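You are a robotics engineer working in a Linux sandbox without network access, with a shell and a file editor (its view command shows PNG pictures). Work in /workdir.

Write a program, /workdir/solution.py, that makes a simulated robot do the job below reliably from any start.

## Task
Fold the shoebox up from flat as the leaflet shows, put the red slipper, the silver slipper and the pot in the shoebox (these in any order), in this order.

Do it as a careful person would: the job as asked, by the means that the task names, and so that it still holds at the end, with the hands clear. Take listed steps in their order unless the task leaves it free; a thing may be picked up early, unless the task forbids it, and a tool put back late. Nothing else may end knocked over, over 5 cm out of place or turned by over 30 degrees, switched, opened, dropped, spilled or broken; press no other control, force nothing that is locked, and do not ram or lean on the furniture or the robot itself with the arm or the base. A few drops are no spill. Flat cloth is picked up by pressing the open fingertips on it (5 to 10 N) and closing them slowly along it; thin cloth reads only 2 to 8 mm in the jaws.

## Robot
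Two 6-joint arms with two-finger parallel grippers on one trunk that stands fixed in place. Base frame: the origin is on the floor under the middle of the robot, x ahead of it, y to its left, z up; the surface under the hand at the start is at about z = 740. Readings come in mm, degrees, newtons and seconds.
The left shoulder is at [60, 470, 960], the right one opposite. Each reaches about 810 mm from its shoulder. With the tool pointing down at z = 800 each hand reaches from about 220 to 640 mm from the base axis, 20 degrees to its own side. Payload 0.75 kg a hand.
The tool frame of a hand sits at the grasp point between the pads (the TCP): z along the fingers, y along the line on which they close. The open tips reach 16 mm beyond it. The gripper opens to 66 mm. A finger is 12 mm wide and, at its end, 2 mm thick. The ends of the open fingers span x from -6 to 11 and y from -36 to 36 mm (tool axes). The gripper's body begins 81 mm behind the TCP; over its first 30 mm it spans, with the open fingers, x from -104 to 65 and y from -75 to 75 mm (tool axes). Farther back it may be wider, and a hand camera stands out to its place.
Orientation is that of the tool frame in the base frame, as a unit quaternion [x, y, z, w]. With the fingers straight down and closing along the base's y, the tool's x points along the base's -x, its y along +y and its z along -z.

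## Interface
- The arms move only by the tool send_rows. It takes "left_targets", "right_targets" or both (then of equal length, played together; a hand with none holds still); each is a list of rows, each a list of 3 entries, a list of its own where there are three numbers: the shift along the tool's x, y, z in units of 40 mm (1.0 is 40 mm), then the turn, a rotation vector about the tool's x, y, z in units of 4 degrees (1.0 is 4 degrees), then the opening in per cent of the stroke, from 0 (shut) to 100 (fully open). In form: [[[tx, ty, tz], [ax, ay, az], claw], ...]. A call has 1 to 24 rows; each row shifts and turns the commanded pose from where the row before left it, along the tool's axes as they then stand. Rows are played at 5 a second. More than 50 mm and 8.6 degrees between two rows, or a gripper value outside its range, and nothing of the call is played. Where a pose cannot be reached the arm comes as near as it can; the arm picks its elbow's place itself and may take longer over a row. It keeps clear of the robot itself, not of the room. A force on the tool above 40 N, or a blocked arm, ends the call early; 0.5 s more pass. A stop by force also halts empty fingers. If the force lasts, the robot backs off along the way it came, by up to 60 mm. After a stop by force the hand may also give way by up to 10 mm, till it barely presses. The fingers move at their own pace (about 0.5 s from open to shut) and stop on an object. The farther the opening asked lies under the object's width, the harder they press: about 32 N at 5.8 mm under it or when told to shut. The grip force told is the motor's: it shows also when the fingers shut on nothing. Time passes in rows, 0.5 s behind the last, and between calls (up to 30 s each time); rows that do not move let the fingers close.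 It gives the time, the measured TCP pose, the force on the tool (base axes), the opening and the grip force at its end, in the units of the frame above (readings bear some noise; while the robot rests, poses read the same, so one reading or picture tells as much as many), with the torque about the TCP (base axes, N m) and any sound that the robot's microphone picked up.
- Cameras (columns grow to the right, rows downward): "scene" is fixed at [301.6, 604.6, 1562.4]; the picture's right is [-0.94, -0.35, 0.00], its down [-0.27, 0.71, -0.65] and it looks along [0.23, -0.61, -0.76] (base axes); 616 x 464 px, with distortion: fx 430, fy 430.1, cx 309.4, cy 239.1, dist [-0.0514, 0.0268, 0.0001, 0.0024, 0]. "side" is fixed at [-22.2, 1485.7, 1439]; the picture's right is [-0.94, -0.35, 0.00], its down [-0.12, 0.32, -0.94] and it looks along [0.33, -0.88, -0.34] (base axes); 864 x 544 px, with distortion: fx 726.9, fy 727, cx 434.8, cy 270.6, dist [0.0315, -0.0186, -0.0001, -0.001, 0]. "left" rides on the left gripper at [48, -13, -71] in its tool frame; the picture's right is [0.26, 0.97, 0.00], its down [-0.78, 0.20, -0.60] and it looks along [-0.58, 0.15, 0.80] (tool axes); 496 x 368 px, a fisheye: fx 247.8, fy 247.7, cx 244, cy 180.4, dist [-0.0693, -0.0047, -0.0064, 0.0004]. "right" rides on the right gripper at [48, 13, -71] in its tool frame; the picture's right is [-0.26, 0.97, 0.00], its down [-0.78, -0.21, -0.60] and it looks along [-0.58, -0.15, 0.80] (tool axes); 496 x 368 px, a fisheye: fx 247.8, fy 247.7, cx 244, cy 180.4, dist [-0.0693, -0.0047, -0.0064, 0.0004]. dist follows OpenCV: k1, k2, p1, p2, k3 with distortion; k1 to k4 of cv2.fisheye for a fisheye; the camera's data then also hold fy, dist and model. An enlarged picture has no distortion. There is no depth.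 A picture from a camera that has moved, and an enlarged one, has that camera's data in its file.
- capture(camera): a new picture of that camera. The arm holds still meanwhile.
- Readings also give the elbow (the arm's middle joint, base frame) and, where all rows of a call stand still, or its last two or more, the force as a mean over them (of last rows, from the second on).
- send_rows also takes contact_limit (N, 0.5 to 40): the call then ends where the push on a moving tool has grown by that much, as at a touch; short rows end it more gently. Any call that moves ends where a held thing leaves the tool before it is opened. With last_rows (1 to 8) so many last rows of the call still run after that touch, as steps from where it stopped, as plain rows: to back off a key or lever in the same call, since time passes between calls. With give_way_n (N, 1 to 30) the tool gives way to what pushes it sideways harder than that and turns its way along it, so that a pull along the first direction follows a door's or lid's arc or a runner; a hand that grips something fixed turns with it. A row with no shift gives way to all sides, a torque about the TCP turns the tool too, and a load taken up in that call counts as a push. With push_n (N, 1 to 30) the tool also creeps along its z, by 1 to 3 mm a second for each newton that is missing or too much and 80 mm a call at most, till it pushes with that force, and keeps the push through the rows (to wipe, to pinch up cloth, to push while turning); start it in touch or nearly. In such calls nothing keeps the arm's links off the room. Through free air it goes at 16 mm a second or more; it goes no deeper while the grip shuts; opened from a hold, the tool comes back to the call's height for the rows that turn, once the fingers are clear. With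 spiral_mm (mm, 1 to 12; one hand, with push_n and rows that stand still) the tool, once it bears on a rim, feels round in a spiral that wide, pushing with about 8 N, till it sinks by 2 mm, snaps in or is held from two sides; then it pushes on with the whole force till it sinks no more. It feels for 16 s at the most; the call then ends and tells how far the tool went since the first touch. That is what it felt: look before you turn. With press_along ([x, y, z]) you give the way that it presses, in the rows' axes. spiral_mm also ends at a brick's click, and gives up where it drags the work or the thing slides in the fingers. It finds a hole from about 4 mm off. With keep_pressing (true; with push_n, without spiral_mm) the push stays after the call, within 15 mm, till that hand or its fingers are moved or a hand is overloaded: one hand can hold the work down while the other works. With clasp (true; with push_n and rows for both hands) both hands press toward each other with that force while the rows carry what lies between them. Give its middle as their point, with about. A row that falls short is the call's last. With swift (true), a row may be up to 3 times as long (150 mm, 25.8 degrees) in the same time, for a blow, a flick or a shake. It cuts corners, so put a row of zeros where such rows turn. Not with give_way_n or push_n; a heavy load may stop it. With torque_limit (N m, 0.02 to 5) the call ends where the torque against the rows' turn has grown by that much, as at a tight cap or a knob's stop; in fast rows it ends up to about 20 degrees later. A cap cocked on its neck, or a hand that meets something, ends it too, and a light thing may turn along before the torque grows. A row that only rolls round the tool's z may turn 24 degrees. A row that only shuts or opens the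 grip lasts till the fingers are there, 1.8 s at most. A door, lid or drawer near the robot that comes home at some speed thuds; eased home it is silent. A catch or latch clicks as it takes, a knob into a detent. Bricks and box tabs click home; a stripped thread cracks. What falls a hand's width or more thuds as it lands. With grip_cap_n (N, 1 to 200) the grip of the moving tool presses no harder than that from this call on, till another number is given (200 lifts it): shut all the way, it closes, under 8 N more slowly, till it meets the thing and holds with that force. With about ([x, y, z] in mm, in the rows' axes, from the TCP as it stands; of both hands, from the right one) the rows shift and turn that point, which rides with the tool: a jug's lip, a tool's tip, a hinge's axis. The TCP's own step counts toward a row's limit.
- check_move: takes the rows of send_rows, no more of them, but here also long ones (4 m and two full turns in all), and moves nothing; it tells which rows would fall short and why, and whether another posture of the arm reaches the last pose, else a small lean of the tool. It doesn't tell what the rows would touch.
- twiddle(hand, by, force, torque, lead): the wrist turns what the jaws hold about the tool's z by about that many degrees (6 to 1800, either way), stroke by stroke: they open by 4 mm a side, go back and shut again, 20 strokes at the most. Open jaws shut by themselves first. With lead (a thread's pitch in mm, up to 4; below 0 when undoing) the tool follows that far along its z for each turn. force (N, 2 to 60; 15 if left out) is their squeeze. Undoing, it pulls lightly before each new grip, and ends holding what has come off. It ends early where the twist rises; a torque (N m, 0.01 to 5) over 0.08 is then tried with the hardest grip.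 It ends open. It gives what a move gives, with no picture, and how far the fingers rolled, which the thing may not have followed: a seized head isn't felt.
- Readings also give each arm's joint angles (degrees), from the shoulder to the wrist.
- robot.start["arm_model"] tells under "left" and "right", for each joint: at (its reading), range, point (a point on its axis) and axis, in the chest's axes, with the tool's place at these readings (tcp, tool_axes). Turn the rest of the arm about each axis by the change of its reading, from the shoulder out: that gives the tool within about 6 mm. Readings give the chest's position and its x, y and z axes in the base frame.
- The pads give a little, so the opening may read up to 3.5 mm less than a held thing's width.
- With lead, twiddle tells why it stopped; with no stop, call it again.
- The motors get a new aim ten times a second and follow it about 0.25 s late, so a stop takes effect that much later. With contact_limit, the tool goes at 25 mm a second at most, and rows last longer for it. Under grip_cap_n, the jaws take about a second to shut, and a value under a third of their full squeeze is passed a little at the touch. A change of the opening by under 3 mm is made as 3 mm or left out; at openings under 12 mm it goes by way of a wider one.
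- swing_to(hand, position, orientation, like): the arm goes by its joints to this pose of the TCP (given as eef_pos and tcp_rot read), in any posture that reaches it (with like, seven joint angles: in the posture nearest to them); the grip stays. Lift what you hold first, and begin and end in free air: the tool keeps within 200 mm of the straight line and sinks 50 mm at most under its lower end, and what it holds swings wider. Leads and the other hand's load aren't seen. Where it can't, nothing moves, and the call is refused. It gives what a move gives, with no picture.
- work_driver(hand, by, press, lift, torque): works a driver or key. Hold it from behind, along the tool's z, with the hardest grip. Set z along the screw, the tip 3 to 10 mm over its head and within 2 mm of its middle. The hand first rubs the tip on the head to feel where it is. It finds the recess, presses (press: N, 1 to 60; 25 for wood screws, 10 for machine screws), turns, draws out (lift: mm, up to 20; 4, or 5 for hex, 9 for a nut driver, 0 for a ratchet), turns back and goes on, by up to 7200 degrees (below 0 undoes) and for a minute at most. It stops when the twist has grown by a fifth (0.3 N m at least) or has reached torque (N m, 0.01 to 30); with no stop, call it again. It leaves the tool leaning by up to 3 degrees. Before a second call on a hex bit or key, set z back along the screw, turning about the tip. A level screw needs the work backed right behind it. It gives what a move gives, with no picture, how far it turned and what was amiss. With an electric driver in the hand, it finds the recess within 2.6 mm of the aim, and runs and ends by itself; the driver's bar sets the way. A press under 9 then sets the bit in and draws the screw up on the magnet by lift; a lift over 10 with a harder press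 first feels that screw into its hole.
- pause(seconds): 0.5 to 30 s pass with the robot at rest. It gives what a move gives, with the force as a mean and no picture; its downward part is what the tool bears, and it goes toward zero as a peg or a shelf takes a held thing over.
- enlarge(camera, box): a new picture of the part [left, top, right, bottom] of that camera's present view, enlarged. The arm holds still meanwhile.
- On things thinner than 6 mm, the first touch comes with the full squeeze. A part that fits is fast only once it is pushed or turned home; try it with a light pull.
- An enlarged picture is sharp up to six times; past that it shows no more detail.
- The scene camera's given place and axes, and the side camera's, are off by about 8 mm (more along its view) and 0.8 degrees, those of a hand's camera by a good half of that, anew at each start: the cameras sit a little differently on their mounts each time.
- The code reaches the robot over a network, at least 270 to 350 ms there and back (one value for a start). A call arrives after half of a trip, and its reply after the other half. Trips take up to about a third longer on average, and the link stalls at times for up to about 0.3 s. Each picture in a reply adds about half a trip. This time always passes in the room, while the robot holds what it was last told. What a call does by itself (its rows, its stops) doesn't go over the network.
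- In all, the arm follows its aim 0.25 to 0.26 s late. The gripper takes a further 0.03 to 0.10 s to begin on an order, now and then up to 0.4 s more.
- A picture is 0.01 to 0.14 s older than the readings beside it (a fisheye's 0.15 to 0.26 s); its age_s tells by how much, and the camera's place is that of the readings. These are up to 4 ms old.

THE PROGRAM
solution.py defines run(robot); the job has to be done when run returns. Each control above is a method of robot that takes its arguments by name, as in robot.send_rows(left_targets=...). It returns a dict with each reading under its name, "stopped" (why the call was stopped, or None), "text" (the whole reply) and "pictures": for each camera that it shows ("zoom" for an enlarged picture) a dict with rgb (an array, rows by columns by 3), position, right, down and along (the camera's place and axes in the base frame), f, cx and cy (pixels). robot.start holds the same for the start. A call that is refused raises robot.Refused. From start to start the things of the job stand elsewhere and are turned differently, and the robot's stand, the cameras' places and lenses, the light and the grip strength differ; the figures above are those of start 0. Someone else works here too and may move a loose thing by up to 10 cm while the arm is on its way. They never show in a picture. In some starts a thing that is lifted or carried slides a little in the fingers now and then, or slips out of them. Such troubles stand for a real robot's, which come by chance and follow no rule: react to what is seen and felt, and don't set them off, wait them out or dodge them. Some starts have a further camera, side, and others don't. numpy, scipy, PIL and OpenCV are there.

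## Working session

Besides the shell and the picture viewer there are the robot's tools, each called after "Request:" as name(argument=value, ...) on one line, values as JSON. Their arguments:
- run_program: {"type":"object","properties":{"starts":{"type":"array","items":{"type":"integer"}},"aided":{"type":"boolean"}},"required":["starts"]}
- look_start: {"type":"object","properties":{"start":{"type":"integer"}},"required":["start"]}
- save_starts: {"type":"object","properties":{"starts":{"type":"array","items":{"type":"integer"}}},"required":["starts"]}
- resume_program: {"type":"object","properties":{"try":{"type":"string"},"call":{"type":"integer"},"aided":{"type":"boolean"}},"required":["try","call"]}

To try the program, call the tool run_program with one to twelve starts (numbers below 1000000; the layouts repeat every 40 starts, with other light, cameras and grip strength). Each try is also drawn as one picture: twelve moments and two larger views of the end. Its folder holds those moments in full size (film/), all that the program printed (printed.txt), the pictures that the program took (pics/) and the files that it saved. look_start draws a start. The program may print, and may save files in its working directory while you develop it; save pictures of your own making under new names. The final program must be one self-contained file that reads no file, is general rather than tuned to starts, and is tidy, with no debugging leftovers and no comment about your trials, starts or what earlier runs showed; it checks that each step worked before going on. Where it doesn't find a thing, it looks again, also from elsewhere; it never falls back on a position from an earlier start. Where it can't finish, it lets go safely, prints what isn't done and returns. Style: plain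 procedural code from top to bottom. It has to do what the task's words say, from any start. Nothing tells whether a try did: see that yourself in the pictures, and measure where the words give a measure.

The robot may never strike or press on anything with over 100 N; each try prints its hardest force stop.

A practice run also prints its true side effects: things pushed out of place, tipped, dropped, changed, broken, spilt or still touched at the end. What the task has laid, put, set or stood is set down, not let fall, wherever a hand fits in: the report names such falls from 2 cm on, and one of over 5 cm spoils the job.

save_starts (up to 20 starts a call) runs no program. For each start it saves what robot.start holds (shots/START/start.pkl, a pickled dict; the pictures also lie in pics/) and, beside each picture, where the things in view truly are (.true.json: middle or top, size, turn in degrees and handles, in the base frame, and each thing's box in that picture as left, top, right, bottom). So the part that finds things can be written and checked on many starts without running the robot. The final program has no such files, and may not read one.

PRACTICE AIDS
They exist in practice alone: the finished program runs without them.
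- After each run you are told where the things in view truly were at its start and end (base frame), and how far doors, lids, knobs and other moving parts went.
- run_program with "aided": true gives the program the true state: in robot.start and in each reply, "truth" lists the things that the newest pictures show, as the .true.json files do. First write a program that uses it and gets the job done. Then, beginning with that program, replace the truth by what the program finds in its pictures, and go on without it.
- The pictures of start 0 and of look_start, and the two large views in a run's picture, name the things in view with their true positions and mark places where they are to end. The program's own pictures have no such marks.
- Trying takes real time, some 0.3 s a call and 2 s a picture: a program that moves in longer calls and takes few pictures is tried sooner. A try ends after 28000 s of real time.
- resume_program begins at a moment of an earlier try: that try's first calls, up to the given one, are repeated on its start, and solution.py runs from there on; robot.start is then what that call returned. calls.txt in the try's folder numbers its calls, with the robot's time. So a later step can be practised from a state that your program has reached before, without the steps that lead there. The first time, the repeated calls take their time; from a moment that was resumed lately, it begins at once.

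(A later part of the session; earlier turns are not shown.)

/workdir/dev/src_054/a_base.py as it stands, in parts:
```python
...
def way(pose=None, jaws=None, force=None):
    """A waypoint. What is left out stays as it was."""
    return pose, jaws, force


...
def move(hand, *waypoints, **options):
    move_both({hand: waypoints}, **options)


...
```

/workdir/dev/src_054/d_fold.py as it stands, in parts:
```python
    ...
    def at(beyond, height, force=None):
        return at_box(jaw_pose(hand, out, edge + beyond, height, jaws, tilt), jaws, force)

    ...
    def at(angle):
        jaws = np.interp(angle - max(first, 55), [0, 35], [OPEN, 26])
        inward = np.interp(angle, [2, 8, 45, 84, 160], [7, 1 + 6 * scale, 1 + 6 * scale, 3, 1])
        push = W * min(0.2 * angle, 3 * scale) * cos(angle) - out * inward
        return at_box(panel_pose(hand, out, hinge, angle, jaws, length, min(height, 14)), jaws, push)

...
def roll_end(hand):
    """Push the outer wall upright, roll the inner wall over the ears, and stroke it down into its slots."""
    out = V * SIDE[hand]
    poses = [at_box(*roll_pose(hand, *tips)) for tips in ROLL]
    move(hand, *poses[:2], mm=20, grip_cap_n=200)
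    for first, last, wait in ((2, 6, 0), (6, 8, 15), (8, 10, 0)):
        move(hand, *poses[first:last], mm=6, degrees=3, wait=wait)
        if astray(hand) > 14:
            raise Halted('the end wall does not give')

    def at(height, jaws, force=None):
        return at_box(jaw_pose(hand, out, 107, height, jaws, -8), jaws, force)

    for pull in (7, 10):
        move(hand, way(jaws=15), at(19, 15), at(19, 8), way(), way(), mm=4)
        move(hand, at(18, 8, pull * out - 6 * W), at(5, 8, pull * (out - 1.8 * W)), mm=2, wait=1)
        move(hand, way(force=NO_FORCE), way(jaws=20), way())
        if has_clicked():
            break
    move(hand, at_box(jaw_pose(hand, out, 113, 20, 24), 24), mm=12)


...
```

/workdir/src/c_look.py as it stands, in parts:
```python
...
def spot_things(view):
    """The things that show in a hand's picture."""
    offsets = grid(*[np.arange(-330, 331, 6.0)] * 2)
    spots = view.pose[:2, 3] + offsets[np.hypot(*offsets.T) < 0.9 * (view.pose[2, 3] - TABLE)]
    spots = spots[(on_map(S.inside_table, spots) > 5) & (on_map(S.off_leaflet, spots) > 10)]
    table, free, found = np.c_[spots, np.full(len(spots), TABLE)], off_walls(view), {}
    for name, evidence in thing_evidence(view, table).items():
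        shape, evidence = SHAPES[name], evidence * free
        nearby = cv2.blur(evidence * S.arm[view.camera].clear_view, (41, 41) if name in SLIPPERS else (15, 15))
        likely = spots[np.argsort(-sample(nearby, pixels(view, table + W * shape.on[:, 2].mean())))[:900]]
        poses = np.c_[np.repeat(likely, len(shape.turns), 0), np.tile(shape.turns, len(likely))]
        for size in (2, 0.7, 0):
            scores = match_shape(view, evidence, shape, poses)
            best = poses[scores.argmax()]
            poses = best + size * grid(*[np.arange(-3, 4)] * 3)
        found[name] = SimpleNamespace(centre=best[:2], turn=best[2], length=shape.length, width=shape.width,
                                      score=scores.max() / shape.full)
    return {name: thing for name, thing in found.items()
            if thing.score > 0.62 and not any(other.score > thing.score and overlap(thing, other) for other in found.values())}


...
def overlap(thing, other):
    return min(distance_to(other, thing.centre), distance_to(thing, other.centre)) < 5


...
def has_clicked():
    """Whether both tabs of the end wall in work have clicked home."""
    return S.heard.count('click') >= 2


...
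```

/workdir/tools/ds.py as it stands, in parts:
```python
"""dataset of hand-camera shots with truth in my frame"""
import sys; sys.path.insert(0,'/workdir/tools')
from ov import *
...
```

```bash
cd /workdir; sed -i 's/\[45\]/[-1]/' /tmp/t10.py; sed -i "s/^runs=.*/runs=('054_start88','061_start88','061_start33')/; s/^GL=0.2/GL=0.5/" /tmp/t10.py; time OMP_NUM_THREADS=1 OPENBLAS_NUM_THREADS=1 python /tmp/t10.py; grep -h 'found pot' runs/04[78]*/log.txt runs/05*/log.txt runs/061*/log.txt | grep -o 's=[0-9.]*' | sort | uniq -c | head -8
```

```text
false [('silver slipper', 'rt88', 42, 0.99, 20), ('pot', 'rt88', 51, 0.71, 61), ('silver slipper', 'rt88', 55, 0.65, 15), ('pot', 'rt88', 57, 0.73, 99), ('silver slipper', 'rt88', 61, 0.92, 22), ('silver slipper', 'rt88', 65, 0.81, 16), ('pot', 'rt88', 65, 0.71, 125), ('silver slipper', 'rt88', 71, 0.66, 46), ('silver slipper', 'rt88', 79, 0.71, 243), ('pot', 'rt88', 79, 0.75, 262), ('silver slipper', 'rt88', 81, 0.66, 442), ('silver slipper', 'rt88', 83, 0.69, 334), ('pot', 'rt88', 83, 0.72, 175), ('silver slipper', 'rt88', 87, 0.64, 131), ('pot', 'rt88', 36, 0.72, 19), ('pot', 'rt88', 37, 0.74, 19), ('pot', 'rt88', 38, 0.76, 129), ('pot', 'rt88', 39, 0.7, 129), ('silver slipper', 'rt88', 41, 0.69, 20), ('silver slipper', 'rt88', 42, 0.72, 19), ('pot', 'rt88', 42, 0.71, 140), ('silver slipper', 'rt88', 43, 0.73, 19), ('silver slipper', 'rt88', 44, 0.71, 19), ('silver slipper', 'rt88', 47, 0.71, 330), ('pot', 'rt88', 47, 0.64, 137), ('pot', 'rt88', 49, 0.64, 275), ('pot', 'rt88', 51, 0.63, 255), ('pot', 'rt88', 56, 0.66, 31), ('silver slipper', 'rt88', 66, 1.0, 18), ('silver slipper', 'rt88', 67, 1.0, 19), ('silver slipper', 'rt88', 68, 1.01, 19), ('silver slipper', 'rt88', 69, 1.01, 19), ('pot', 'rt88', 76, 0.7, 81), ('pot',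 'rt88', 77, 0.71, 83), ('pot', 'rt88', 78, 0.69, 81), ('pot', 'rt88', 79, 0.68, 80), ('silver slipper', 'rt88', 81, 0.72, 14), ('silver slipper', 'rt88', 82, 0.69, 15), ('silver slipper', 'rt88', 83, 0.73, 13), ('silver slipper', 'rt88', 84, 0.72, 15), ('pot', 'rt88', 101, 0.64, 59), ('pot', 'rt88', 102, 0.69, 61), ('pot', 'rt88', 103, 0.66, 60), ('silver slipper', 'rt88', 119, 0.7, 24), ('silver slipper', 'rt88', 120, 0.68, 24), ('silver slipper', 'rt88', 122, 0.68, 24), ('pot', 'rt88', 233, 0.67, 53), ('pot', 'rt88', 234, 0.65, 53), ('pot', 'rt88', 236, 0.69, 52), ('silver slipper', 'rt88', 238, 0.68, 25), ('silver slipper', 'rt88', 239, 0.7, 25), ('silver slipper', 'rt88', 240, 0.7, 25), ('silver slipper', 'rt88', 241, 0.69, 25), ('silver slipper', 'rt88', 463, 0.73, 167), ('pot', 'rt88', 463, 0.78, 163), ('pot', 'rt88', 464, 0.66, 114), ('pot', 'rt88', 468, 0.65, 117), ('pot', 'rt88', 470, 0.65, 119), ('pot', 'rt88', 481, 0.69, 328), ('silver slipper', 'rt33', 36, 0.73, 266), ('pot', 'rt33', 36, 0.66, 23), ('silver slipper', 'rt33', 37, 0.72, 266), ('pot', 'rt33', 37, 0.67, 22), ('silver slipper', 'rt33', 39, 0.67, 265), ('pot', 'rt33', 39, 0.66, 22), ('silver slipper', 'rt33', 55, 0.74, 20), ('silver slipper', 'rt33', 58, 0.67, 58), ('silver slipper', 'rt33', 59, 0.67, 58), ('silver slipper', 'rt33', 60, 0.67, 58), ('silver slipper', 'rt33', 70, 0.91, 23), ('pot', 'rt33', 87, 0.76, 108), ('silver slipper', 'rt33', 90, 0.86, 23), ('silver slipper', 'rt33', 91, 0.85, 23), ('silver slipper', 'rt33', 92, 0.85, 22), ('silver slipper', 'rt33', 93, 0.83, 22), ('pot', 'rt33', 333, 0.72, 106), ('pot', 'rt33', 334, 0.72, 106)]
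missed [('silver slipper', 'rt88', 521, 0, 0)]
true red slipper 25 [0.8, 0.8, 0.8, 0.81, 0.81, 0.81, 0.81, 0.81] 0.89
true silver slipper 28 [0.75, 0.75, 0.81, 0.83, 0.83, 0.83, 0.84, 0.84] 0.935
true pot 32 [0.69, 0.69, 0.69, 0.7, 0.7, 0.71, 0.73, 0.74] 0.855
below red slipper 0 [] 
below silver slipper 34 [0.92, 0.94, 0.95, 0.96, 0.96, 0.96, 0.96, 0.97] 1.02
below pot 42 [0.78, 0.81, 0.87, 0.88, 0.88, 0.97, 0.99, 0.99] 1.0
      4 s=0.99
    164 s=1.00
real	3m3.617s
user	5m7.747s
sys	0m32.596s
```

```bash
cd /workdir; python - <<'EOF'
import sys; sys.path.insert(0,'/workdir/tools'); from sub import sub
sub('c_look.py','''    return {name: thing for name, thing in found.items()
            if thing.score > 0.62 and not any(other.score > thing.score and overlap(thing, other) for other in found.values())}
''','''    least = 0.62 + 0.16 * view.glare
    return {name: thing for name, thing in found.items()
            if thing.score > least and not any(other.score > thing.score and overlap(thing, other) for other in found.values())}
''')
sub('d_fold.py','''    for pull in (7, 10):
        move(hand, way(jaws=15), at(19, 15), at(19, 8), way(), way(), mm=4)
        move(hand, at(18, 8, pull * out - 6 * W), at(5, 8, pull * (out - 1.8 * W)), mm=2, wait=1)
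''','''    for again, pull in enumerate((7, 10)):
        move(hand, way(jaws=15), at(19, 15), at(19, 8), way(), way(), mm=4)
        if not (again and has_clicked()):
            move(hand, at(18, 8, pull * out - 6 * W), at(5, 8, pull * (out - 1.8 * W)), mm=2, wait=1)
''')
EOF
python tools/build.py; python tools/lint.py solution.py; wc -l solution.py; cp solution.py dev/sol_062.py; sed -n 60,368p src/a_base.py
```

```text
unused top: ['run']
{'reply': [2, 3], 'heard': [3, 1], 'place': [6, 33], 'inside_table': [1, 5], 'off_leaflet': [1, 7], 'folds': [5, 25], 'caution': [2, 1], 'arm': [1, 47], 'robot': [1, 5], 'things': [1, 10], 'box_seen': [4, 2], 'doubt': [3, 4]}
lines 1649 max 128 >130: 0 >120: 32
1648 solution.py
    T[:3, :3], T[:3, 3] = rotation, position
    return T


def nudge(x):
    """The frame for a shift x[:3] and a rotation vector x[3:] in degrees."""
    return frame(Rotation.from_rotvec(np.radians(x[3:])).as_matrix(), x[:3])


def on_table(place):
    """The frame of a place (x, y, turn) on the table."""
    return frame(about_z(np.radians(place[2])), [place[0], place[1], TABLE])


def apply(T, points):
    return np.asarray(points, float) @ T[:3, :3].T + T[:3, 3]


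def shifted(T, shift):
    return frame(T[:3, :3], T[:3, 3] + shift)


def tool_pose(point, along, across, offset=0.0):
    """The tool pose with the fingers along `along`, closing along `across`, and `point` level with
    the fingertips, `offset` from their middle."""
    z = along / np.linalg.norm(along)
    y = across - z * (across @ z)
    y = y / np.linalg.norm(y)
    return frame(np.column_stack([np.cross(y, z), y, z]), np.asarray(point, float) - y * offset - z * TIP)


def step_count(A, B, mm, degrees):
    turn = np.degrees(Rotation.from_matrix(B[:3, :3] @ A[:3, :3].T).magnitude())
    return max(1, int(np.ceil(max(np.linalg.norm(B[:3, 3] - A[:3, 3]) / mm, turn / degrees) - 1e-6)))


def between(A, B, share):
    turn = Rotation.from_matrix(B[:3, :3] @ A[:3, :3].T).as_rotvec()
    return frame(Rotation.from_rotvec(turn * share).as_matrix() @ A[:3, :3], A[:3, 3] + (B[:3, 3] - A[:3, 3]) * share)


# ---------------------------------------------------------------- the arms

SHOULDER = {hand: np.array([60, 470 * SIDE[hand], 960.0]) for hand in HANDS}
UPPER_ARM, FOREARM, WRIST_TO_TCP, ELBOW_OFFSET = 305.85, 300.0, 199.8, np.radians(11.23)
JOINT_LOW = np.radians([-170, -100, 6, -170, -100, -168])
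JOINT_HIGH = np.radians([170, 67, 172, 170, 120, 168])
REACH = 578.0
# The platform that carries the arms: its front edge, its top and its underside, with a margin.
PLATFORM_X, PLATFORM_Z, PLATFORM_LOW = 178.0, 855.0, 775.0
# Outer points of a hand in its tool frame: the rail, the camera, the housing opposite the camera, and the fingers.
HAND_HULL = np.array([[x, side * y, z] for side in (1, -1) for x, y, z in (
    (0, 75, -81), (66, 25, -65), (-104, 22, -81), (0, 36, TIP), (0, 44, -14), (0, 53, -50), (0, 0, -WRIST_TO_TCP))])
# Joint stiffness (N m per radian), and how far a joint rests off its aim (degrees), at no load and per N m of it.
STIFFNESS = np.array([210, 330, 300, 85, 85, 15.0])
SAG, SAG_PER_LOAD = np.array([0, 0, 0, 0, -0.1, -0.1]), np.array([0, -0.19, -0.09, -0.69, -0.64, 0])
DRAG, DRAG_PER_LOAD = np.array([0.16, 0.63, 0.39, 0.16, 0.2, 0.24]), np.array([0, 0.07, 0, 0.2, 0.19, 0])


def chain(hand, q):
    """The tool pose at the joint angles q, a point on each joint's axis, and the axes."""
    s, shoulder = SIDE[hand], SHOULDER[hand]
    base = about_z(-s * q[0])
    elbow = shoulder + base @ about_y(q[1] + ELBOW_OFFSET) @ W * UPPER_ARM
    forearm = base @ about_y(q[1] + q[2])
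    wrist = elbow + forearm @ W * FOREARM
    rolled = forearm @ about_z(-s * q[3])
    tool = rolled @ about_y(q[4]) @ about_z(-s * q[5])
    points = np.array([shoulder, shoulder, elbow, wrist, wrist, wrist])
    axes = np.array([-s * W, base @ V, base @ V, -s * forearm @ W, rolled @ V, -s * tool @ W])
    return frame(tool, wrist + tool @ W * WRIST_TO_TCP), points, axes


def wrist_reach(hand, T):
    return T[..., :3, 3] - T[..., :3, 2] * WRIST_TO_TCP - SHOULDER[hand]


def joints_for(hand, T):
    """The joint angles for one tool pose or an array of them."""
    s = SIDE[hand]
    x, y, z = np.moveaxis(wrist_reach(hand, T), -1, 0)
    azimuth, out = np.arctan2(y, x), np.hypot(x, y)
    bend = np.arccos(np.clip((out ** 2 + z ** 2 - UPPER_ARM ** 2 - FOREARM ** 2) / (2 * UPPER_ARM * FOREARM), -1, 1))
    raised = np.arctan2(out, z) - np.arctan2(FOREARM * np.sin(bend), UPPER_ARM + FOREARM * np.cos(bend))
    pitch = raised + bend
    ca, sa, cp, sp = np.cos(azimuth), np.sin(azimuth), np.cos(pitch), np.sin(pitch)
    forearm = np.moveaxis(np.array([[ca * cp, sa * cp, -sp], [-sa, ca, 0 * ca], [ca * sp, sa * sp, cp]]), (0, 1), (-2, -1))
    M = forearm @ T[..., :3, :3]
    return np.stack([-s * azimuth, raised - ELBOW_OFFSET, bend + ELBOW_OFFSET, -s * np.arctan2(M[..., 1, 2], M[..., 0, 2]),
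                     np.arccos(np.clip(M[..., 2, 2], -1, 1)), -s * np.arctan2(M[..., 2, 1], -M[..., 2, 0])], -1)


def slack(hand, T):
    """By how much (about mm) the arm can hold these poses within its reach and joints, clear of its platform."""
    q = joints_for(hand, T)
    hull = T[..., :3, :3] @ HAND_HULL.T + T[..., :3, 3:]
    return np.min([REACH - np.linalg.norm(wrist_reach(hand, T), axis=-1),
                   2 * np.degrees(np.minimum(q - JOINT_LOW, JOINT_HIGH - q).min(-1)),
                   2 * (np.degrees(q[..., 4]) - 8),
                   np.maximum(hull[..., 0, :] - PLATFORM_X, hull[..., 2, :] - PLATFORM_Z).min(-1)], axis=0) - S.caution


def command_for(hand, q, sense, force=NO_FORCE):
    """The pose to command so that the soft joints rest at q and the fingertips push with `force`.
    `sense` (-1 to 1) is the way that each joint last moved, against its friction."""
    T, points, axes = chain(hand, q)

    def torques(at, push):
        return (axes * np.cross(at - points, push)).sum(1) / 1000

    weight = torques(apply(T, [-8, 0, 80 - WRIST_TO_TCP]), -8.83 * W)
    weight[:3] += torques((points[2] + points[3]) / 2, -6.87 * W)[:3]
    weight[:2] += torques((points[1] + points[2]) / 2, -7.85 * W)[:2]
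    lag = SAG + SAG_PER_LOAD * weight + sense * (DRAG + DRAG_PER_LOAD * abs(weight))
    return chain(hand, q + np.radians(lag) + torques(apply(T, W * TIP), force) / STIFFNESS)[0]


def true_pose(hand, q, errors=None):
    """Where the tool truly is at the readings q. The errors are six joint offsets, six of the arm's
    base and six of the camera's mount."""
    errors = S.arm[hand].errors if errors is None else errors
    return base_error(errors) @ chain(hand, q + np.radians(errors[:6]))[0]


def base_error(errors):
    middle = on_table([400, 0, 0])
    return middle @ nudge(errors[6:12]) @ np.linalg.inv(middle)


def readings_for(hand, T):
    errors = S.arm[hand].errors
    return joints_for(hand, np.linalg.inv(base_error(errors)) @ T) - np.radians(errors[:6])


def read_pose(hand):
    return frame(Rotation.from_quat(S.reply[hand + '_tcp_rot']).as_matrix(), S.reply[hand + '_eef_pos'])


def here(hand):
    return true_pose(hand, joints_for(hand, read_pose(hand)))


def opening(hand):
    return S.reply[hand + '_opening']


# ---------------------------------------------------------------- moving

def way(pose=None, jaws=None, force=None):
    """A waypoint. What is left out stays as it was."""
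    return pose, jaws, force


def take_stock(hand):
    """Go on from where the hand is, pushing on nothing."""
    arm = S.arm[hand]
    arm.q, arm.sense, arm.force = joints_for(hand, read_pose(hand)), np.zeros(6), NO_FORCE
    arm.goal = true_pose(hand, arm.q)
    arm.aim = arm.command = command_for(hand, arm.q, 0)


def plan_commands(hand, waypoints, mm, degrees):
    """The commanded poses and openings that lead the true tool through the waypoints."""
    arm, commands = S.arm[hand], []
    for pose, jaws, force in waypoints:
        pose = arm.goal if pose is None else pose
        jaws = arm.jaws if jaws is None else jaws
        force = arm.force if force is None else force
        if min(jaws, arm.jaws) < 12:
            arm.jaws = jaws
        count = max(step_count(arm.goal, pose, mm, degrees), int(np.linalg.norm(force - arm.force) / 6))
        for share in np.arange(1, count + 1) / count:
            q = readings_for(hand, between(arm.goal, pose, share))
            arm.sense, arm.q = np.clip(arm.sense + np.degrees(q - arm.q) / 0.06, -1, 1), q
            commands.append((command_for(hand, q, arm.sense, arm.force + (force - arm.force) * share),
                             arm.jaws + (jaws - arm.jaws) * share))
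        arm.goal, arm.jaws, arm.force = pose, jaws, force
    return commands


def rows_for(commands):
    """Rows for each hand from its present command on, of equal number, and the command after each row."""
    rows, after = {hand: [] for hand in commands}, {hand: [S.arm[hand].command] for hand in commands}
    for k in range(max(map(len, commands.values()))):
        ends = {hand: c[min(k, len(c) - 1)] for hand, c in commands.items()}
        count = max(step_count(after[hand][-1], end[0], 45, 8) for hand, end in ends.items())
        for hand, (pose, jaws) in ends.items():
            start = after[hand][-1]
            for share in np.arange(1, count + 1) / count:
                after[hand].append(between(start, pose, share))
                step = np.linalg.inv(after[hand][-2]) @ after[hand][-1]
                turn = np.degrees(Rotation.from_matrix(step[:3, :3]).as_rotvec())
                rows[hand].append([(step[:3, 3] / 40).tolist(), (turn / 4).tolist(), float(np.clip(jaws / OPEN * 100, 0, 100))])
    return rows, after


def note(reply):
    """Keep a reply, and tell why its move ended early. A stop takes the push off both arms."""
    S.reply = reply
    S.heard += reply.get('heard') or ''
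    if reply['stopped']:
        for hand in HANDS:
            S.arm[hand].command = command_for(hand, joints_for(hand, read_pose(hand)), 0)
    return reply['stopped'] or ('out of reach' if 'out of reach' in reply['text'] else None)


def send(rows, after, first=0, **options):
    """Send as many rows, from the first on, as one call takes. Tells why they ended early, if they did."""
    try:
        reply = S.robot.send_rows(**{hand + '_targets': r[first:first + 24] for hand, r in rows.items()}, **options)
    except S.robot.Refused as refusal:
        return f'a move is refused: {refusal}'
    for hand in rows:
        S.arm[hand].command = after[hand][min(first + 24, len(rows[hand]))]
    return note(reply)


def play(commands, persist, **options):
    """Send the commands, once a holding hand presses again. With `persist`, go on when something springs out of the jaws."""
    for hand, arm in S.arm.items():
        if hand not in commands and arm.force.any() and not np.allclose(arm.command, arm.aim):
            if send(*rows_for({hand: [(arm.aim, arm.jaws)]})):
                arm.aim = arm.command
    rows, after = rows_for(commands)
    for first in range(0, len(next(iter(rows.values()))), 24):
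        stop = send(rows, after, first, **options)
        if stop and persist and 'held thing' in stop:
            done = first + int(re.search(r'row (\d+)', stop).group(1))
            rest = {hand: [(pose, row[2] / 100 * OPEN) for pose, row in zip(after[hand][done:], rows[hand][done - 1:])]
                    for hand in rows}
            return play(rest, persist - 1, **options)
        if stop:
            for hand in rows:
                take_stock(hand)
            raise Halted(stop)


def move_both(paths, mm=15, degrees=7, wait=0, persist=6, **options):
    """Lead the hands through their waypoints, by at most `mm` and `degrees` a row."""
    commands = {}
    for hand, waypoints in paths.items():
        commands[hand] = plan_commands(hand, waypoints, mm, degrees)
        commands[hand] += commands[hand][-1:] * wait
        S.arm[hand].aim = commands[hand][-1][0]
    play(commands, persist, **options)


def move(hand, *waypoints, **options):
    move_both({hand: waypoints}, **options)


def swing(hand, T):
    """Go to T through free air by the joints. False if the robot finds no way."""
    arm = S.arm[hand]
    q = readings_for(hand, T)
    sense = np.clip(np.degrees(q - arm.q) / 0.5, -1, 1)
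    command = command_for(hand, q, sense)
    try:
        reply = S.robot.swing_to(hand=hand, position=command[:3, 3].tolist(), like=np.insert(np.degrees(q), 2, 0).tolist(),
                                 orientation=Rotation.from_matrix(command[:3, :3]).as_quat().tolist())
    except S.robot.Refused:
        return False
    arm.q, arm.sense, arm.goal, arm.force, arm.command, arm.aim = q, sense, T, NO_FORCE, command, command
    if note(reply):
        take_stock(hand)
        return False
    return True


def lifted(T, height):
    """T, raised if need be so that its fingertips are `height` over the table."""
    return shifted(T, W * max(0, TABLE + TIP + height - T[2, 3]))


def rise(hand, height=110):
    """Stop pushing and lift the fingertips to this height."""
    arm = S.arm[hand]
    for _ in range(3):
        if arm.goal[2, 3] < TABLE + TIP + height - 1 or arm.force.any():
            with suppress(Halted):
                move(hand, way(force=NO_FORCE), way(lifted(arm.goal, 20)), way(lifted(arm.goal, height)), mm=22)


def let_go(hand, jaws=30):
    """Open the jaws where they are, and rise."""
    with suppress(Halted):
        move(hand, way(jaws=max(jaws, opening(hand)), force=NO_FORCE), wait=2, grip_cap_n=200)
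    rise(hand)


def rest_pose(hand):
    return tool_pose([330, 380 * SIDE[hand], TABLE + 220], -W, V)


def travel(hand, T, jaws=None, height=110):
    """Rise, and swing to a pose over T."""
    rise(hand, height)
    if jaws is not None and abs(jaws - S.arm[hand].jaws) > 1:
        move(hand, way(jaws=jaws), grip_cap_n=200)
    if not (swing(hand, lifted(T, height)) or swing(hand, rest_pose(hand)) and swing(hand, lifted(T, height))):
        raise Halted(f'the place is out of reach for the {hand} arm')


def park(hand):
    if not np.allclose(S.arm[hand].goal, rest_pose(hand)):
        with suppress(Halted):
            travel(hand, rest_pose(hand))
```

Request:
run_program(starts=[2000,2001,2002,2003,2004,2005,2006,2007,2008,2009])

```text
start 2000: the program ran to its end; ended at 1093 s after 511 calls; force stops 0; side effects: none; picture: runs/062_start2000/film.png
truly, at the start (base frame, mm): shoebox middle [466.0, -10.0, 741.0], turned -101.0 degrees; red slipper middle [489.0, 322.0, 758.0], turned 126.0 degrees; shoebox inside top [470.0, -10.0, 742.0], turned -101.0 degrees; silver slipper middle [478.0, -307.0, 758.0], turned -26.0 degrees; pot middle [631.0, -295.0, 759.0], turned -79.0 degrees; shoebox left front ear middle [392.0, 146.0, 741.0], turned to 0.0 degrees (shut 90.0, open 0.0); shoebox front wall middle [363.0, 11.0, 741.0], turned to 0.0 degrees (shut 90.0, open 0.0); shoebox left outer wall middle [492.0, 122.0, 741.0], turned to 0.0 degrees (shut 90.0, open 0.0); shoebox left wall top middle [498.0, 153.0, 741.0], turned to 0.0 degrees (shut 90.0, open 0.0); shoebox left inner wall middle [504.0, 182.0, 741.0], turned to 0.0 degrees (shut 90.0, open 0.0); shoebox right front ear middle [338.0, -125.0, 741.0], turned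 to 0.0 degrees (shut 90.0, open 0.0); shoebox right inner wall middle [428.0, -202.0, 741.0], turned to 0.0 degrees (shut 90.0, open 0.0); shoebox right wall top middle [434.0, -172.0, 741.0], turned to 0.0 degrees (shut 90.0, open 0.0); shoebox right outer wall middle [440.0, -141.0, 741.0], turned to 0.0 degrees (shut 90.0, open 0.0); shoebox left back ear middle [594.0, 105.0, 741.0], turned to 0.0 degrees (shut 90.0, open 0.0); shoebox back wall middle [569.0, -30.0, 741.0], turned to 0.0 degrees (shut 90.0, open 0.0)
truly, at the end (base frame, mm): shoebox middle [369.0, 78.0, 741.0], turned -89.0 degrees; red slipper middle [370.0, 126.0, 760.0], turned 89.0 degrees; shoebox inside top [373.0, 79.0, 742.0], turned -89.0 degrees; silver slipper middle [368.0, 61.0, 760.0], turned -91.0 degrees; pot middle [395.0, -49.0, 759.0], turned -24.0 degrees; shoebox left wall top middle [366.0, 182.0, 798.0], turned to 88.7 degrees (shut 90.0, open 0.0); shoebox left outer wall middle [366.0, 184.0, 770.0], turned to 89.5 degrees (shut 90.0, open 0.0); shoebox left front ear middle [324.0, 181.0, 768.0], turned to 89.6 degrees (shut 90.0, open 0.0); shoebox left inner wall middle [366.0, 179.0, 770.0], turned to 90.5 degrees (shut 90.0, open 0.0); shoebox left back ear middle [408.0, 183.0, 768.0], turned to 89.6 degrees (shut 90.0, open 0.0); shoebox front wall middle [293.0, 77.0, 770.0], turned to 89.4 degrees (shut 90.0, open 0.0); shoebox back wall middle [445.0, 80.0, 770.0], turned to 89.4 degrees (shut 90.0, open 0.0); shoebox right wall top middle [371.0, -25.0, 798.0], turned to 88.7 degrees (shut 90.0, open 0.0); shoebox right front ear middle [329.0, -26.0, 768.0], turned to 89.6 degrees (shut 90.0, open 0.0); shoebox right outer wall middle [372.0, -28.0, 770.0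], turned to 89.5 degrees (shut 90.0, open 0.0); shoebox right inner wall middle [371.0, -22.0, 770.0], turned to 90.5 degrees (shut 90.0, open 0.0)
truly, parts that move: shoebox left front ear turns from 90 (shut) to 0 (open) degrees: 0 at the start, -72.4 to 160.4 on the way, 89.6 at the end; shoebox front wall turns from 90 (shut) to 0 (open) degrees: 0 at the start, 0 to 162.1 on the way, 89.4 at the end; shoebox left outer wall turns from 90 (shut) to 0 (open) degrees: 0 at the start, -0.1 to 90.4 on the way, 89.5 at the end; shoebox left wall top turns from 90 (shut) to 0 (open) degrees: 0 at the start, 0 to 104.1 on the way, 88.7 at the end; shoebox left inner wall turns from 90 (shut) to 0 (open) degrees: 0 at the start, -0.1 to 106.4 on the way, 90.5 at the end; shoebox right front ear turns from 90 (shut) to 0 (open) degrees: 0 at the start, -72.4 to 159.8 on the way, 89.6 at the end; shoebox right inner wall turns from 90 (shut) to 0 (open) degrees: 0 at the start, 0 to 106.1 on the way, 90.5 at the end; shoebox right wall top turns from 90 (shut) to 0 (open) degrees: 0 at the start, 0 to 101.1 on the way, 88.7 at the end
Not done: putting the pot in it. The pot is no longer where it was.

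start 2001: the program ran to its end; ended at 755 s after 342 calls; force stops 0; side effects: none; picture: runs/062_start2001/film.png
truly, at the start (base frame, mm): shoebox middle [449.0, 10.0, 741.0], turned -87.0 degrees; red slipper middle [326.0, 319.0, 758.0], turned -85.0 degrees; shoebox inside top [453.0, 10.0, 742.0], turned -87.0 degrees; silver slipper middle [345.0, -300.0, 758.0], turned 51.0 degrees; pot middle [523.0, -286.0, 759.0], turned -93.0 degrees; shoebox right inner wall middle [458.0, -186.0, 741.0], turned to 0.0 degrees (shut 90.0, open 0.0); shoebox right wall top middle [456.0, -155.0, 741.0], turned to 0.0 degrees (shut 90.0, open 0.0); shoebox left front ear middle [340.0, 143.0, 741.0], turned to 0.0 degrees (shut 90.0, open 0.0); shoebox right front ear middle [352.0, -132.0, 741.0], turned to 0.0 degrees (shut 90.0, open 0.0); shoebox right outer wall middle [455.0, -125.0, 741.0], turned to 0.0 degrees (shut 90.0, open 0.0); shoebox left outer wall middle [443.0, 144.0, 741.0], turned to 0.0 degrees (shut 90.0, open 0.0); shoebox front wall middle [345.0, 5.0, 741.0], turned to 0.0 degrees (shut 90.0, open 0.0); shoebox left wall top middle [442.0, 175.0, 741.0], turned to 0.0 degrees (shut 90.0, open 0.0); shoebox left inner wall middle [440.0, 205.0, 741.0], turned to 0.0 degrees (shut 90.0, open 0.0); shoebox right back ear middle [558.0, -123.0, 741.0], turned to 0.0 degrees (shut 90.0, open 0.0); shoebox left back ear middle [546.0, 152.0, 741.0], turned to 0.0 degrees (shut 90.0, open 0.0)
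truly, at the end (base frame, mm): shoebox middle [363.0, 1.0, 741.0], turned -82.0 degrees; red slipper middle [356.0, 49.0, 760.0], turned -83.0 degrees; shoebox inside top [367.0, 2.0, 742.0], turned -82.0 degrees; silver slipper middle [364.0, -15.0, 760.0], turned 99.0 degrees; pot middle [370.0, -67.0, 761.0], turned -94.0 degrees; shoebox left wall top middle [349.0, 104.0, 798.0], turned to 88.7 degrees (shut 90.0, open 0.0); shoebox right wall top middle [376.0, -102.0, 798.0], turned to 88.0 degrees (shut 90.0, open 0.0); shoebox left outer wall middle [349.0, 106.0, 770.0], turned to 89.5 degrees (shut 90.0, open 0.0); shoebox right front ear middle [335.0, -107.0, 768.0], turned to 89.6 degrees (shut 90.0, open 0.0); shoebox left back ear middle [391.0, 109.0, 768.0], turned to 89.6 degrees (shut 90.0, open 0.0); shoebox left inner wall middle [350.0, 101.0, 770.0], turned to 90.6 degrees (shut 90.0, open 0.0); shoebox left front ear middle [308.0, 98.0, 768.0], turned to 89.6 degrees (shut 90.0, open 0.0); shoebox right outer wall middle [377.0, -104.0, 770.0], turned to 89.5 degrees (shut 90.0, open 0.0); shoebox right inner wall middle [376.0, -99.0, 770.0], turned to 91.3 degrees (shut 90.0, open 0.0); shoebox right back ear middle [418.0, -96.0, 768.0], turned to 89.6 degrees (shut 90.0, open 0.0); shoebox front wall middle [287.0, -9.0, 770.0], turned to 89.4 degrees (shut 90.0, open 0.0)
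truly, parts that move: shoebox right inner wall turns from 90 (shut) to 0 (open) degrees: 0 at the start, 0 to 106.1 on the way, 91.3 at the end; shoebox right wall top turns from 90 (shut) to 0 (open) degrees: 0 at the start, 0 to 101.7 on the way, 88 at the end; shoebox left front ear turns from 90 (shut) to 0 (open) degrees: 0 at the start, -72.6 to 160.1 on the way, 89.6 at the end; shoebox right front ear turns from 90 (shut) to 0 (open) degrees: 0 at the start, -72.6 to 160.3 on the way, 89.6 at the end; shoebox right outer wall turns from 90 (shut) to 0 (open) degrees: 0 at the start, -0.1 to 90.4 on the way, 89.5 at the end; shoebox left outer wall turns from 90 (shut) to 0 (open) degrees: 0 at the start, -0.1 to 90.4 on the way, 89.5 at the end; shoebox front wall turns from 90 (shut) to 0 (open) degrees: 0 at the start, 0 to 162.1 on the way, 89.4 at the end; shoebox left wall top turns from 90 (shut) to 0 (open) degrees: 0 at the start, 0 to 104 on the way, 88.7 at the end

start 2002: the program ran to its end; ended at 784 s after 357 calls; force stops 0; side effects: none; picture: runs/062_start2002/film.png
truly, at the start (base frame, mm): shoebox middle [344.0, 32.0, 741.0], turned -78.0 degrees; red slipper middle [330.0, 326.0, 758.0], turned -38.0 degrees; shoebox inside top [348.0, 33.0, 742.0], turned -78.0 degrees; silver slipper middle [346.0, -309.0, 758.0], turned 130.0 degrees; pot middle [460.0, -290.0, 759.0], turned -90.0 degrees; shoebox right inner wall middle [385.0, -159.0, 741.0], turned to 0.0 degrees (shut 90.0, open 0.0); shoebox right wall top middle [379.0, -129.0, 741.0], turned to 0.0 degrees (shut 90.0, open 0.0); shoebox right outer wall middle [372.0, -99.0, 741.0], turned to 0.0 degrees (shut 90.0, open 0.0); shoebox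 right back ear middle [474.0, -81.0, 741.0], turned to 0.0 degrees (shut 90.0, open 0.0); shoebox right front ear middle [272.0, -124.0, 741.0], turned to 0.0 degrees (shut 90.0, open 0.0); shoebox left outer wall middle [316.0, 164.0, 741.0], turned to 0.0 degrees (shut 90.0, open 0.0); shoebox left wall top middle [309.0, 194.0, 741.0], turned to 0.0 degrees (shut 90.0, open 0.0); shoebox left back ear middle [416.0, 189.0, 741.0], turned to 0.0 degrees (shut 90.0, open 0.0); shoebox left inner wall middle [303.0, 224.0, 741.0], turned to 0.0 degrees (shut 90.0, open 0.0); shoebox left front ear middle [214.0, 145.0, 741.0], turned to 0.0 degrees (shut 90.0, open 0.0); shoebox back wall middle [446.0, 54.0, 741.0], turned to 0.0 degrees (shut 90.0, open 0.0)
truly, at the end (base frame, mm): shoebox middle [344.0, 9.0, 741.0], turned -89.0 degrees; red slipper middle [341.0, 61.0, 760.0], turned -89.0 degrees; shoebox inside top [348.0, 9.0, 742.0], turned -89.0 degrees; silver slipper middle [346.0, -7.0, 760.0], turned 91.0 degrees; pot middle [345.0, -65.0, 761.0], turned -98.0 degrees; shoebox left wall top middle [342.0, 113.0, 798.0], turned to 87.9 degrees (shut 90.0, open 0.0); shoebox right wall top middle [346.0, -95.0, 798.0], turned to 87.9 degrees (shut 90.0, open 0.0); shoebox left outer wall middle [342.0, 115.0, 770.0], turned to 89.5 degrees (shut 90.0, open 0.0); shoebox left front ear middle [300.0, 112.0, 768.0], turned to 89.6 degrees (shut 90.0, open 0.0); shoebox left inner wall middle [342.0, 110.0, 770.0], turned to 91.3 degrees (shut 90.0, open 0.0); shoebox left back ear middle [384.0, 114.0, 768.0], turned to 89.6 degrees (shut 90.0, open 0.0); shoebox right outer wall middle [346.0, -97.0, 770.0], turned to 89.5 degrees (shut 90.0, open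 0.0); shoebox right front ear middle [304.0, -95.0, 768.0], turned to 89.6 degrees (shut 90.0, open 0.0); shoebox right inner wall middle [346.0, -92.0, 770.0], turned to 91.4 degrees (shut 90.0, open 0.0); shoebox right back ear middle [388.0, -94.0, 768.0], turned to 89.6 degrees (shut 90.0, open 0.0); shoebox front wall middle [268.0, 8.0, 770.0], turned to 89.9 degrees (shut 90.0, open 0.0)
truly, parts that move: shoebox right inner wall turns from 90 (shut) to 0 (open) degrees: 0 at the start, 0 to 105.6 on the way, 91.4 at the end; shoebox right wall top turns from 90 (shut) to 0 (open) degrees: 0 at the start, 0 to 101.1 on the way, 87.9 at the end; shoebox right outer wall turns from 90 (shut) to 0 (open) degrees: 0 at the start, -0.1 to 90.4 on the way, 89.5 at the end; shoebox right back ear turns from 90 (shut) to 0 (open) degrees: 0 at the start, -73.5 to 158.1 on the way, 89.6 at the end; shoebox right front ear turns from 90 (shut) to 0 (open) degrees: 0 at the start, -74.5 to 159.2 on the way, 89.6 at the end; shoebox left outer wall turns from 90 (shut) to 0 (open) degrees: 0 at the start, -0.1 to 90.4 on the way, 89.5 at the end; shoebox left wall top turns from 90 (shut) to 0 (open) degrees: 0 at the start, 0 to 103.3 on the way, 87.9 at the end; shoebox left back ear turns from 90 (shut) to 0 (open) degrees: 0 at the start, -73.5 to 159.4 on the way, 89.6 at the end

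start 2003: the program ran to its end; ended at 801 s after 352 calls; force stops 0; side effects: none; picture: runs/062_start2003/film.png
truly, at the start (base frame, mm): shoebox middle [416.0, -155.0, 741.0], turned -105.0 degrees; red slipper middle [446.0, 237.0, 758.0], turned -75.0 degrees; shoebox inside top [420.0, -156.0, 742.0], turned -105.0 degrees; silver slipper middle [459.0, -425.0, 758.0], turned -87.0 degrees; pot middle [564.0, -390.0, 759.0], turned -87.0 degrees; shoebox right inner wall middle [364.0, -344.0, 741.0], turned to 0.0 degrees (shut 90.0, open 0.0); shoebox right wall top middle [372.0, -314.0, 741.0], turned to 0.0 degrees (shut 90.0, open 0.0); shoebox right outer wall middle [380.0, -285.0, 741.0], turned to 0.0 degrees (shut 90.0, open 0.0); shoebox right front ear middle [280.0, -260.0, 741.0], turned to 0.0 degrees (shut 90.0, open 0.0); shoebox right back ear middle [479.0, -315.0, 741.0], turned to 0.0 degrees (shut 90.0, open 0.0); shoebox front wall middle [315.0, -127.0, 741.0], turned to 0.0 degrees (shut 90.0, open 0.0); shoebox left front ear middle [353.0, 5.0, 741.0], turned to 0.0 degrees (shut 90.0, open 0.0); shoebox back wall middle [517.0, -183.0, 741.0], turned to 0.0 degrees (shut 90.0, open 0.0); shoebox left outer wall middle [452.0, -25.0, 741.0], turned to 0.0 degrees (shut 90.0, open 0.0); shoebox left wall top middle [460.0, 4.0, 741.0], turned to 0.0 degrees (shut 90.0, open 0.0); shoebox left inner wall middle [468.0, 34.0, 741.0], turned to 0.0 degrees (shut 90.0, open 0.0)
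truly, at the end (base frame, mm): shoebox middle [361.0, -1.0, 741.0], turned -84.0 degrees; red slipper middle [355.0, 47.0, 760.0], turned -83.0 degrees; shoebox inside top [365.0, -1.0, 742.0], turned -84.0 degrees; silver slipper middle [362.0, -14.0, 760.0], turned -85.0 degrees; pot middle [366.0, -64.0, 761.0], turned -91.0 degrees; shoebox left wall top middle [350.0, 102.0, 798.0], turned to 88.6 degrees (shut 90.0, open 0.0); shoebox right wall top middle [373.0, -104.0, 798.0], turned to 89.1 degrees (shut 90.0, open 0.0); shoebox left outer wall middle [350.0, 104.0, 770.0], turned to 89.5 degrees (shut 90.0, open 0.0); shoebox right front ear middle [331.0, -109.0, 768.0], turned to 89.6 degrees (shut 90.0, open 0.0); shoebox left back ear middle [391.0, 106.0, 768.0], turned to 89.6 degrees (shut 90.0, open 0.0); shoebox left inner wall middle [350.0, 99.0, 770.0], turned to 90.7 degrees (shut 90.0, open 0.0); shoebox right outer wall middle [373.0, -107.0, 770.0], turned to 89.5 degrees (shut 90.0, open 0.0); shoebox left front ear middle [309.0, 97.0, 768.0], turned to 89.6 degrees (shut 90.0, open 0.0); shoebox right inner wall middle [372.0, -102.0, 770.0], turned to 90.1 degrees (shut 90.0, open 0.0); shoebox right back ear middle [414.0, -100.0, 768.0], turned to 89.6 degrees (shut 90.0, open 0.0); shoebox front wall middle [286.0, -10.0, 770.0], turned to 90.1 degrees (shut 90.0, open 0.0)
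truly, parts that move: shoebox right inner wall turns from 90 (shut) to 0 (open) degrees: 0 at the start, 0 to 107.8 on the way, 90.1 at the end; shoebox right wall top turns from 90 (shut) to 0 (open) degrees: 0 at the start, 0 to 100.8 on the way, 89.1 at the end; shoebox right outer wall turns from 90 (shut) to 0 (open) degrees: 0 at the start, -0.1 to 90.4 on the way, 89.5 at the end; shoebox right front ear turns from 90 (shut) to 0 (open) degrees: 0 at the start, -73.6 to 159.1 on the way, 89.6 at the end; shoebox right back ear turns from 90 (shut) to 0 (open) degrees: 0 at the start, -73.8 to 159.2 on the way, 89.6 at the end; shoebox front wall turns from 90 (shut) to 0 (open) degrees: 0 at the start, 0 to 162.5 on the way, 90.1 at the end; shoebox left front ear turns from 90 (shut) to 0 (open) degrees: 0 at the start, -73.6 to 159.7 on the way, 89.6 at the end; shoebox back wall turns from 90 (shut) to 0 (open) degrees: 0 at the start, 0 to 163.3 on the way, 90.3 at the end

start 2004: the program ran to its end; ended at 821 s after 412 calls; force stops 0; side effects: none; picture: runs/062_start2004/film.png
truly, at the start (base frame, mm): shoebox middle [402.0, -82.0, 741.0], turned -116.0 degrees; red slipper middle [366.0, 211.0, 758.0], turned 108.0 degrees; shoebox inside top [406.0, -83.0, 742.0], turned -116.0 degrees; silver slipper middle [318.0, -416.0, 758.0], turned 50.0 degrees; pot middle [479.0, -394.0, 759.0], turned -96.0 degrees; shoebox front wall middle [308.0, -36.0, 741.0], turned to 0.0 degrees (shut 90.0, open 0.0); shoebox left front ear middle [370.0, 87.0, 741.0], turned to 0.0 degrees (shut 90.0, open 0.0); shoebox right front ear middle [249.0, -160.0, 741.0], turned to 0.0 degrees (shut 90.0, open 0.0); shoebox left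 outer wall middle [461.0, 39.0, 741.0], turned to 0.0 degrees (shut 90.0, open 0.0); shoebox left wall top middle [475.0, 67.0, 741.0], turned to 0.0 degrees (shut 90.0, open 0.0); shoebox right outer wall middle [344.0, -203.0, 741.0], turned to 0.0 degrees (shut 90.0, open 0.0); shoebox left inner wall middle [488.0, 94.0, 741.0], turned to 0.0 degrees (shut 90.0, open 0.0); shoebox right wall top middle [330.0, -230.0, 741.0], turned to 0.0 degrees (shut 90.0, open 0.0); shoebox back wall middle [496.0, -127.0, 741.0], turned to 0.0 degrees (shut 90.0, open 0.0); shoebox right inner wall middle [317.0, -258.0, 741.0], turned to 0.0 degrees (shut 90.0, open 0.0); shoebox right back ear middle [435.0, -251.0, 741.0], turned to 0.0 degrees (shut 90.0, open 0.0)
truly, at the end (base frame, mm): shoebox middle [350.0, 11.0, 741.0], turned -89.0 degrees; red slipper middle [351.0, 55.0, 760.0], turned 97.0 degrees; shoebox inside top [354.0, 11.0, 742.0], turned -89.0 degrees; silver slipper middle [349.0, -5.0, 760.0], turned 92.0 degrees; pot middle [350.0, -58.0, 761.0], turned -105.0 degrees; shoebox left wall top middle [349.0, 114.0, 798.0], turned to 88.1 degrees (shut 90.0, open 0.0); shoebox left outer wall middle [349.0, 117.0, 770.0], turned to 89.5 degrees (shut 90.0, open 0.0); shoebox right wall top middle [352.0, -93.0, 798.0], turned to 87.8 degrees (shut 90.0, open 0.0); shoebox left front ear middle [307.0, 114.0, 768.0], turned to 89.6 degrees (shut 90.0, open 0.0); shoebox left inner wall middle [349.0, 111.0, 770.0], turned to 91.1 degrees (shut 90.0, open 0.0); shoebox left back ear middle [391.0, 115.0, 768.0], turned to 89.6 degrees (shut 90.0, open 0.0); shoebox right outer wall middle [352.0, -96.0, 770.0], turned to 89.5 degrees (shut 90.0, open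 0.0); shoebox right front ear middle [310.0, -94.0, 768.0], turned to 89.6 degrees (shut 90.0, open 0.0); shoebox right inner wall middle [352.0, -90.0, 770.0], turned to 91.4 degrees (shut 90.0, open 0.0); shoebox right back ear middle [394.0, -93.0, 768.0], turned to 89.6 degrees (shut 90.0, open 0.0); shoebox front wall middle [274.0, 10.0, 770.0], turned to 89.4 degrees (shut 90.0, open 0.0)
truly, parts that move: shoebox front wall turns from 90 (shut) to 0 (open) degrees: 0 at the start, 0 to 161.9 on the way, 89.4 at the end; shoebox left front ear turns from 90 (shut) to 0 (open) degrees: 0 at the start, -71.8 to 159.3 on the way, 89.6 at the end; shoebox right front ear turns from 90 (shut) to 0 (open) degrees: 0 at the start, -71.8 to 159 on the way, 89.6 at the end; shoebox left outer wall turns from 90 (shut) to 0 (open) degrees: 0 at the start, -0.1 to 90.4 on the way, 89.5 at the end; shoebox left wall top turns from 90 (shut) to 0 (open) degrees: 0 at the start, 0 to 103.9 on the way, 88.1 at the end; shoebox right outer wall turns from 90 (shut) to 0 (open) degrees: 0 at the start, -0.1 to 90.4 on the way, 89.5 at the end; shoebox left inner wall turns from 90 (shut) to 0 (open) degrees: 0 at the start, 0 to 102.6 on the way, 91.1 at the end; shoebox right wall top turns from 90 (shut) to 0 (open) degrees: 0 at the start, 0 to 104 on the way, 87.8 at the end

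start 2005: the program ran to its end; ended at 854 s after 380 calls; force stops 0; side effects: none; picture: runs/062_start2005/film.png
truly, at the start (base frame, mm): shoebox middle [454.0, 1.0, 741.0], turned -75.0 degrees; red slipper middle [435.0, 325.0, 758.0], turned 174.0 degrees; shoebox inside top [457.0, 2.0, 742.0], turned -75.0 degrees; silver slipper middle [388.0, -284.0, 758.0], turned -93.0 degrees; pot middle [575.0, -291.0, 759.0], turned -94.0 degrees; shoebox left front ear middle [318.0, 107.0, 741.0], turned to 0.0 degrees (shut 90.0, open 0.0); shoebox left outer wall middle [418.0, 131.0, 741.0], turned to 0.0 degrees (shut 90.0, open 0.0); shoebox left wall top middle [410.0, 161.0, 741.0], turned to 0.0 degrees (shut 90.0, open 0.0); shoebox left inner wall middle [402.0, 190.0, 741.0], turned to 0.0 degrees (shut 90.0, open 0.0); shoebox right front ear middle [390.0, -159.0, 741.0], turned to 0.0 degrees (shut 90.0, open 0.0); shoebox front wall middle [353.0, -26.0, 741.0], turned to 0.0 degrees (shut 90.0, open 0.0); shoebox left back ear middle [517.0, 161.0, 741.0], turned to 0.0 degrees (shut 90.0, open 0.0); shoebox right outer wall middle [489.0, -129.0, 741.0], turned to 0.0 degrees (shut 90.0, open 0.0); shoebox right wall top middle [497.0, -158.0, 741.0], turned to 0.0 degrees (shut 90.0, open 0.0); shoebox right inner wall middle [505.0, -188.0, 741.0], turned to 0.0 degrees (shut 90.0, open 0.0); shoebox back wall middle [554.0, 29.0, 741.0], turned to 0.0 degrees (shut 90.0, open 0.0)
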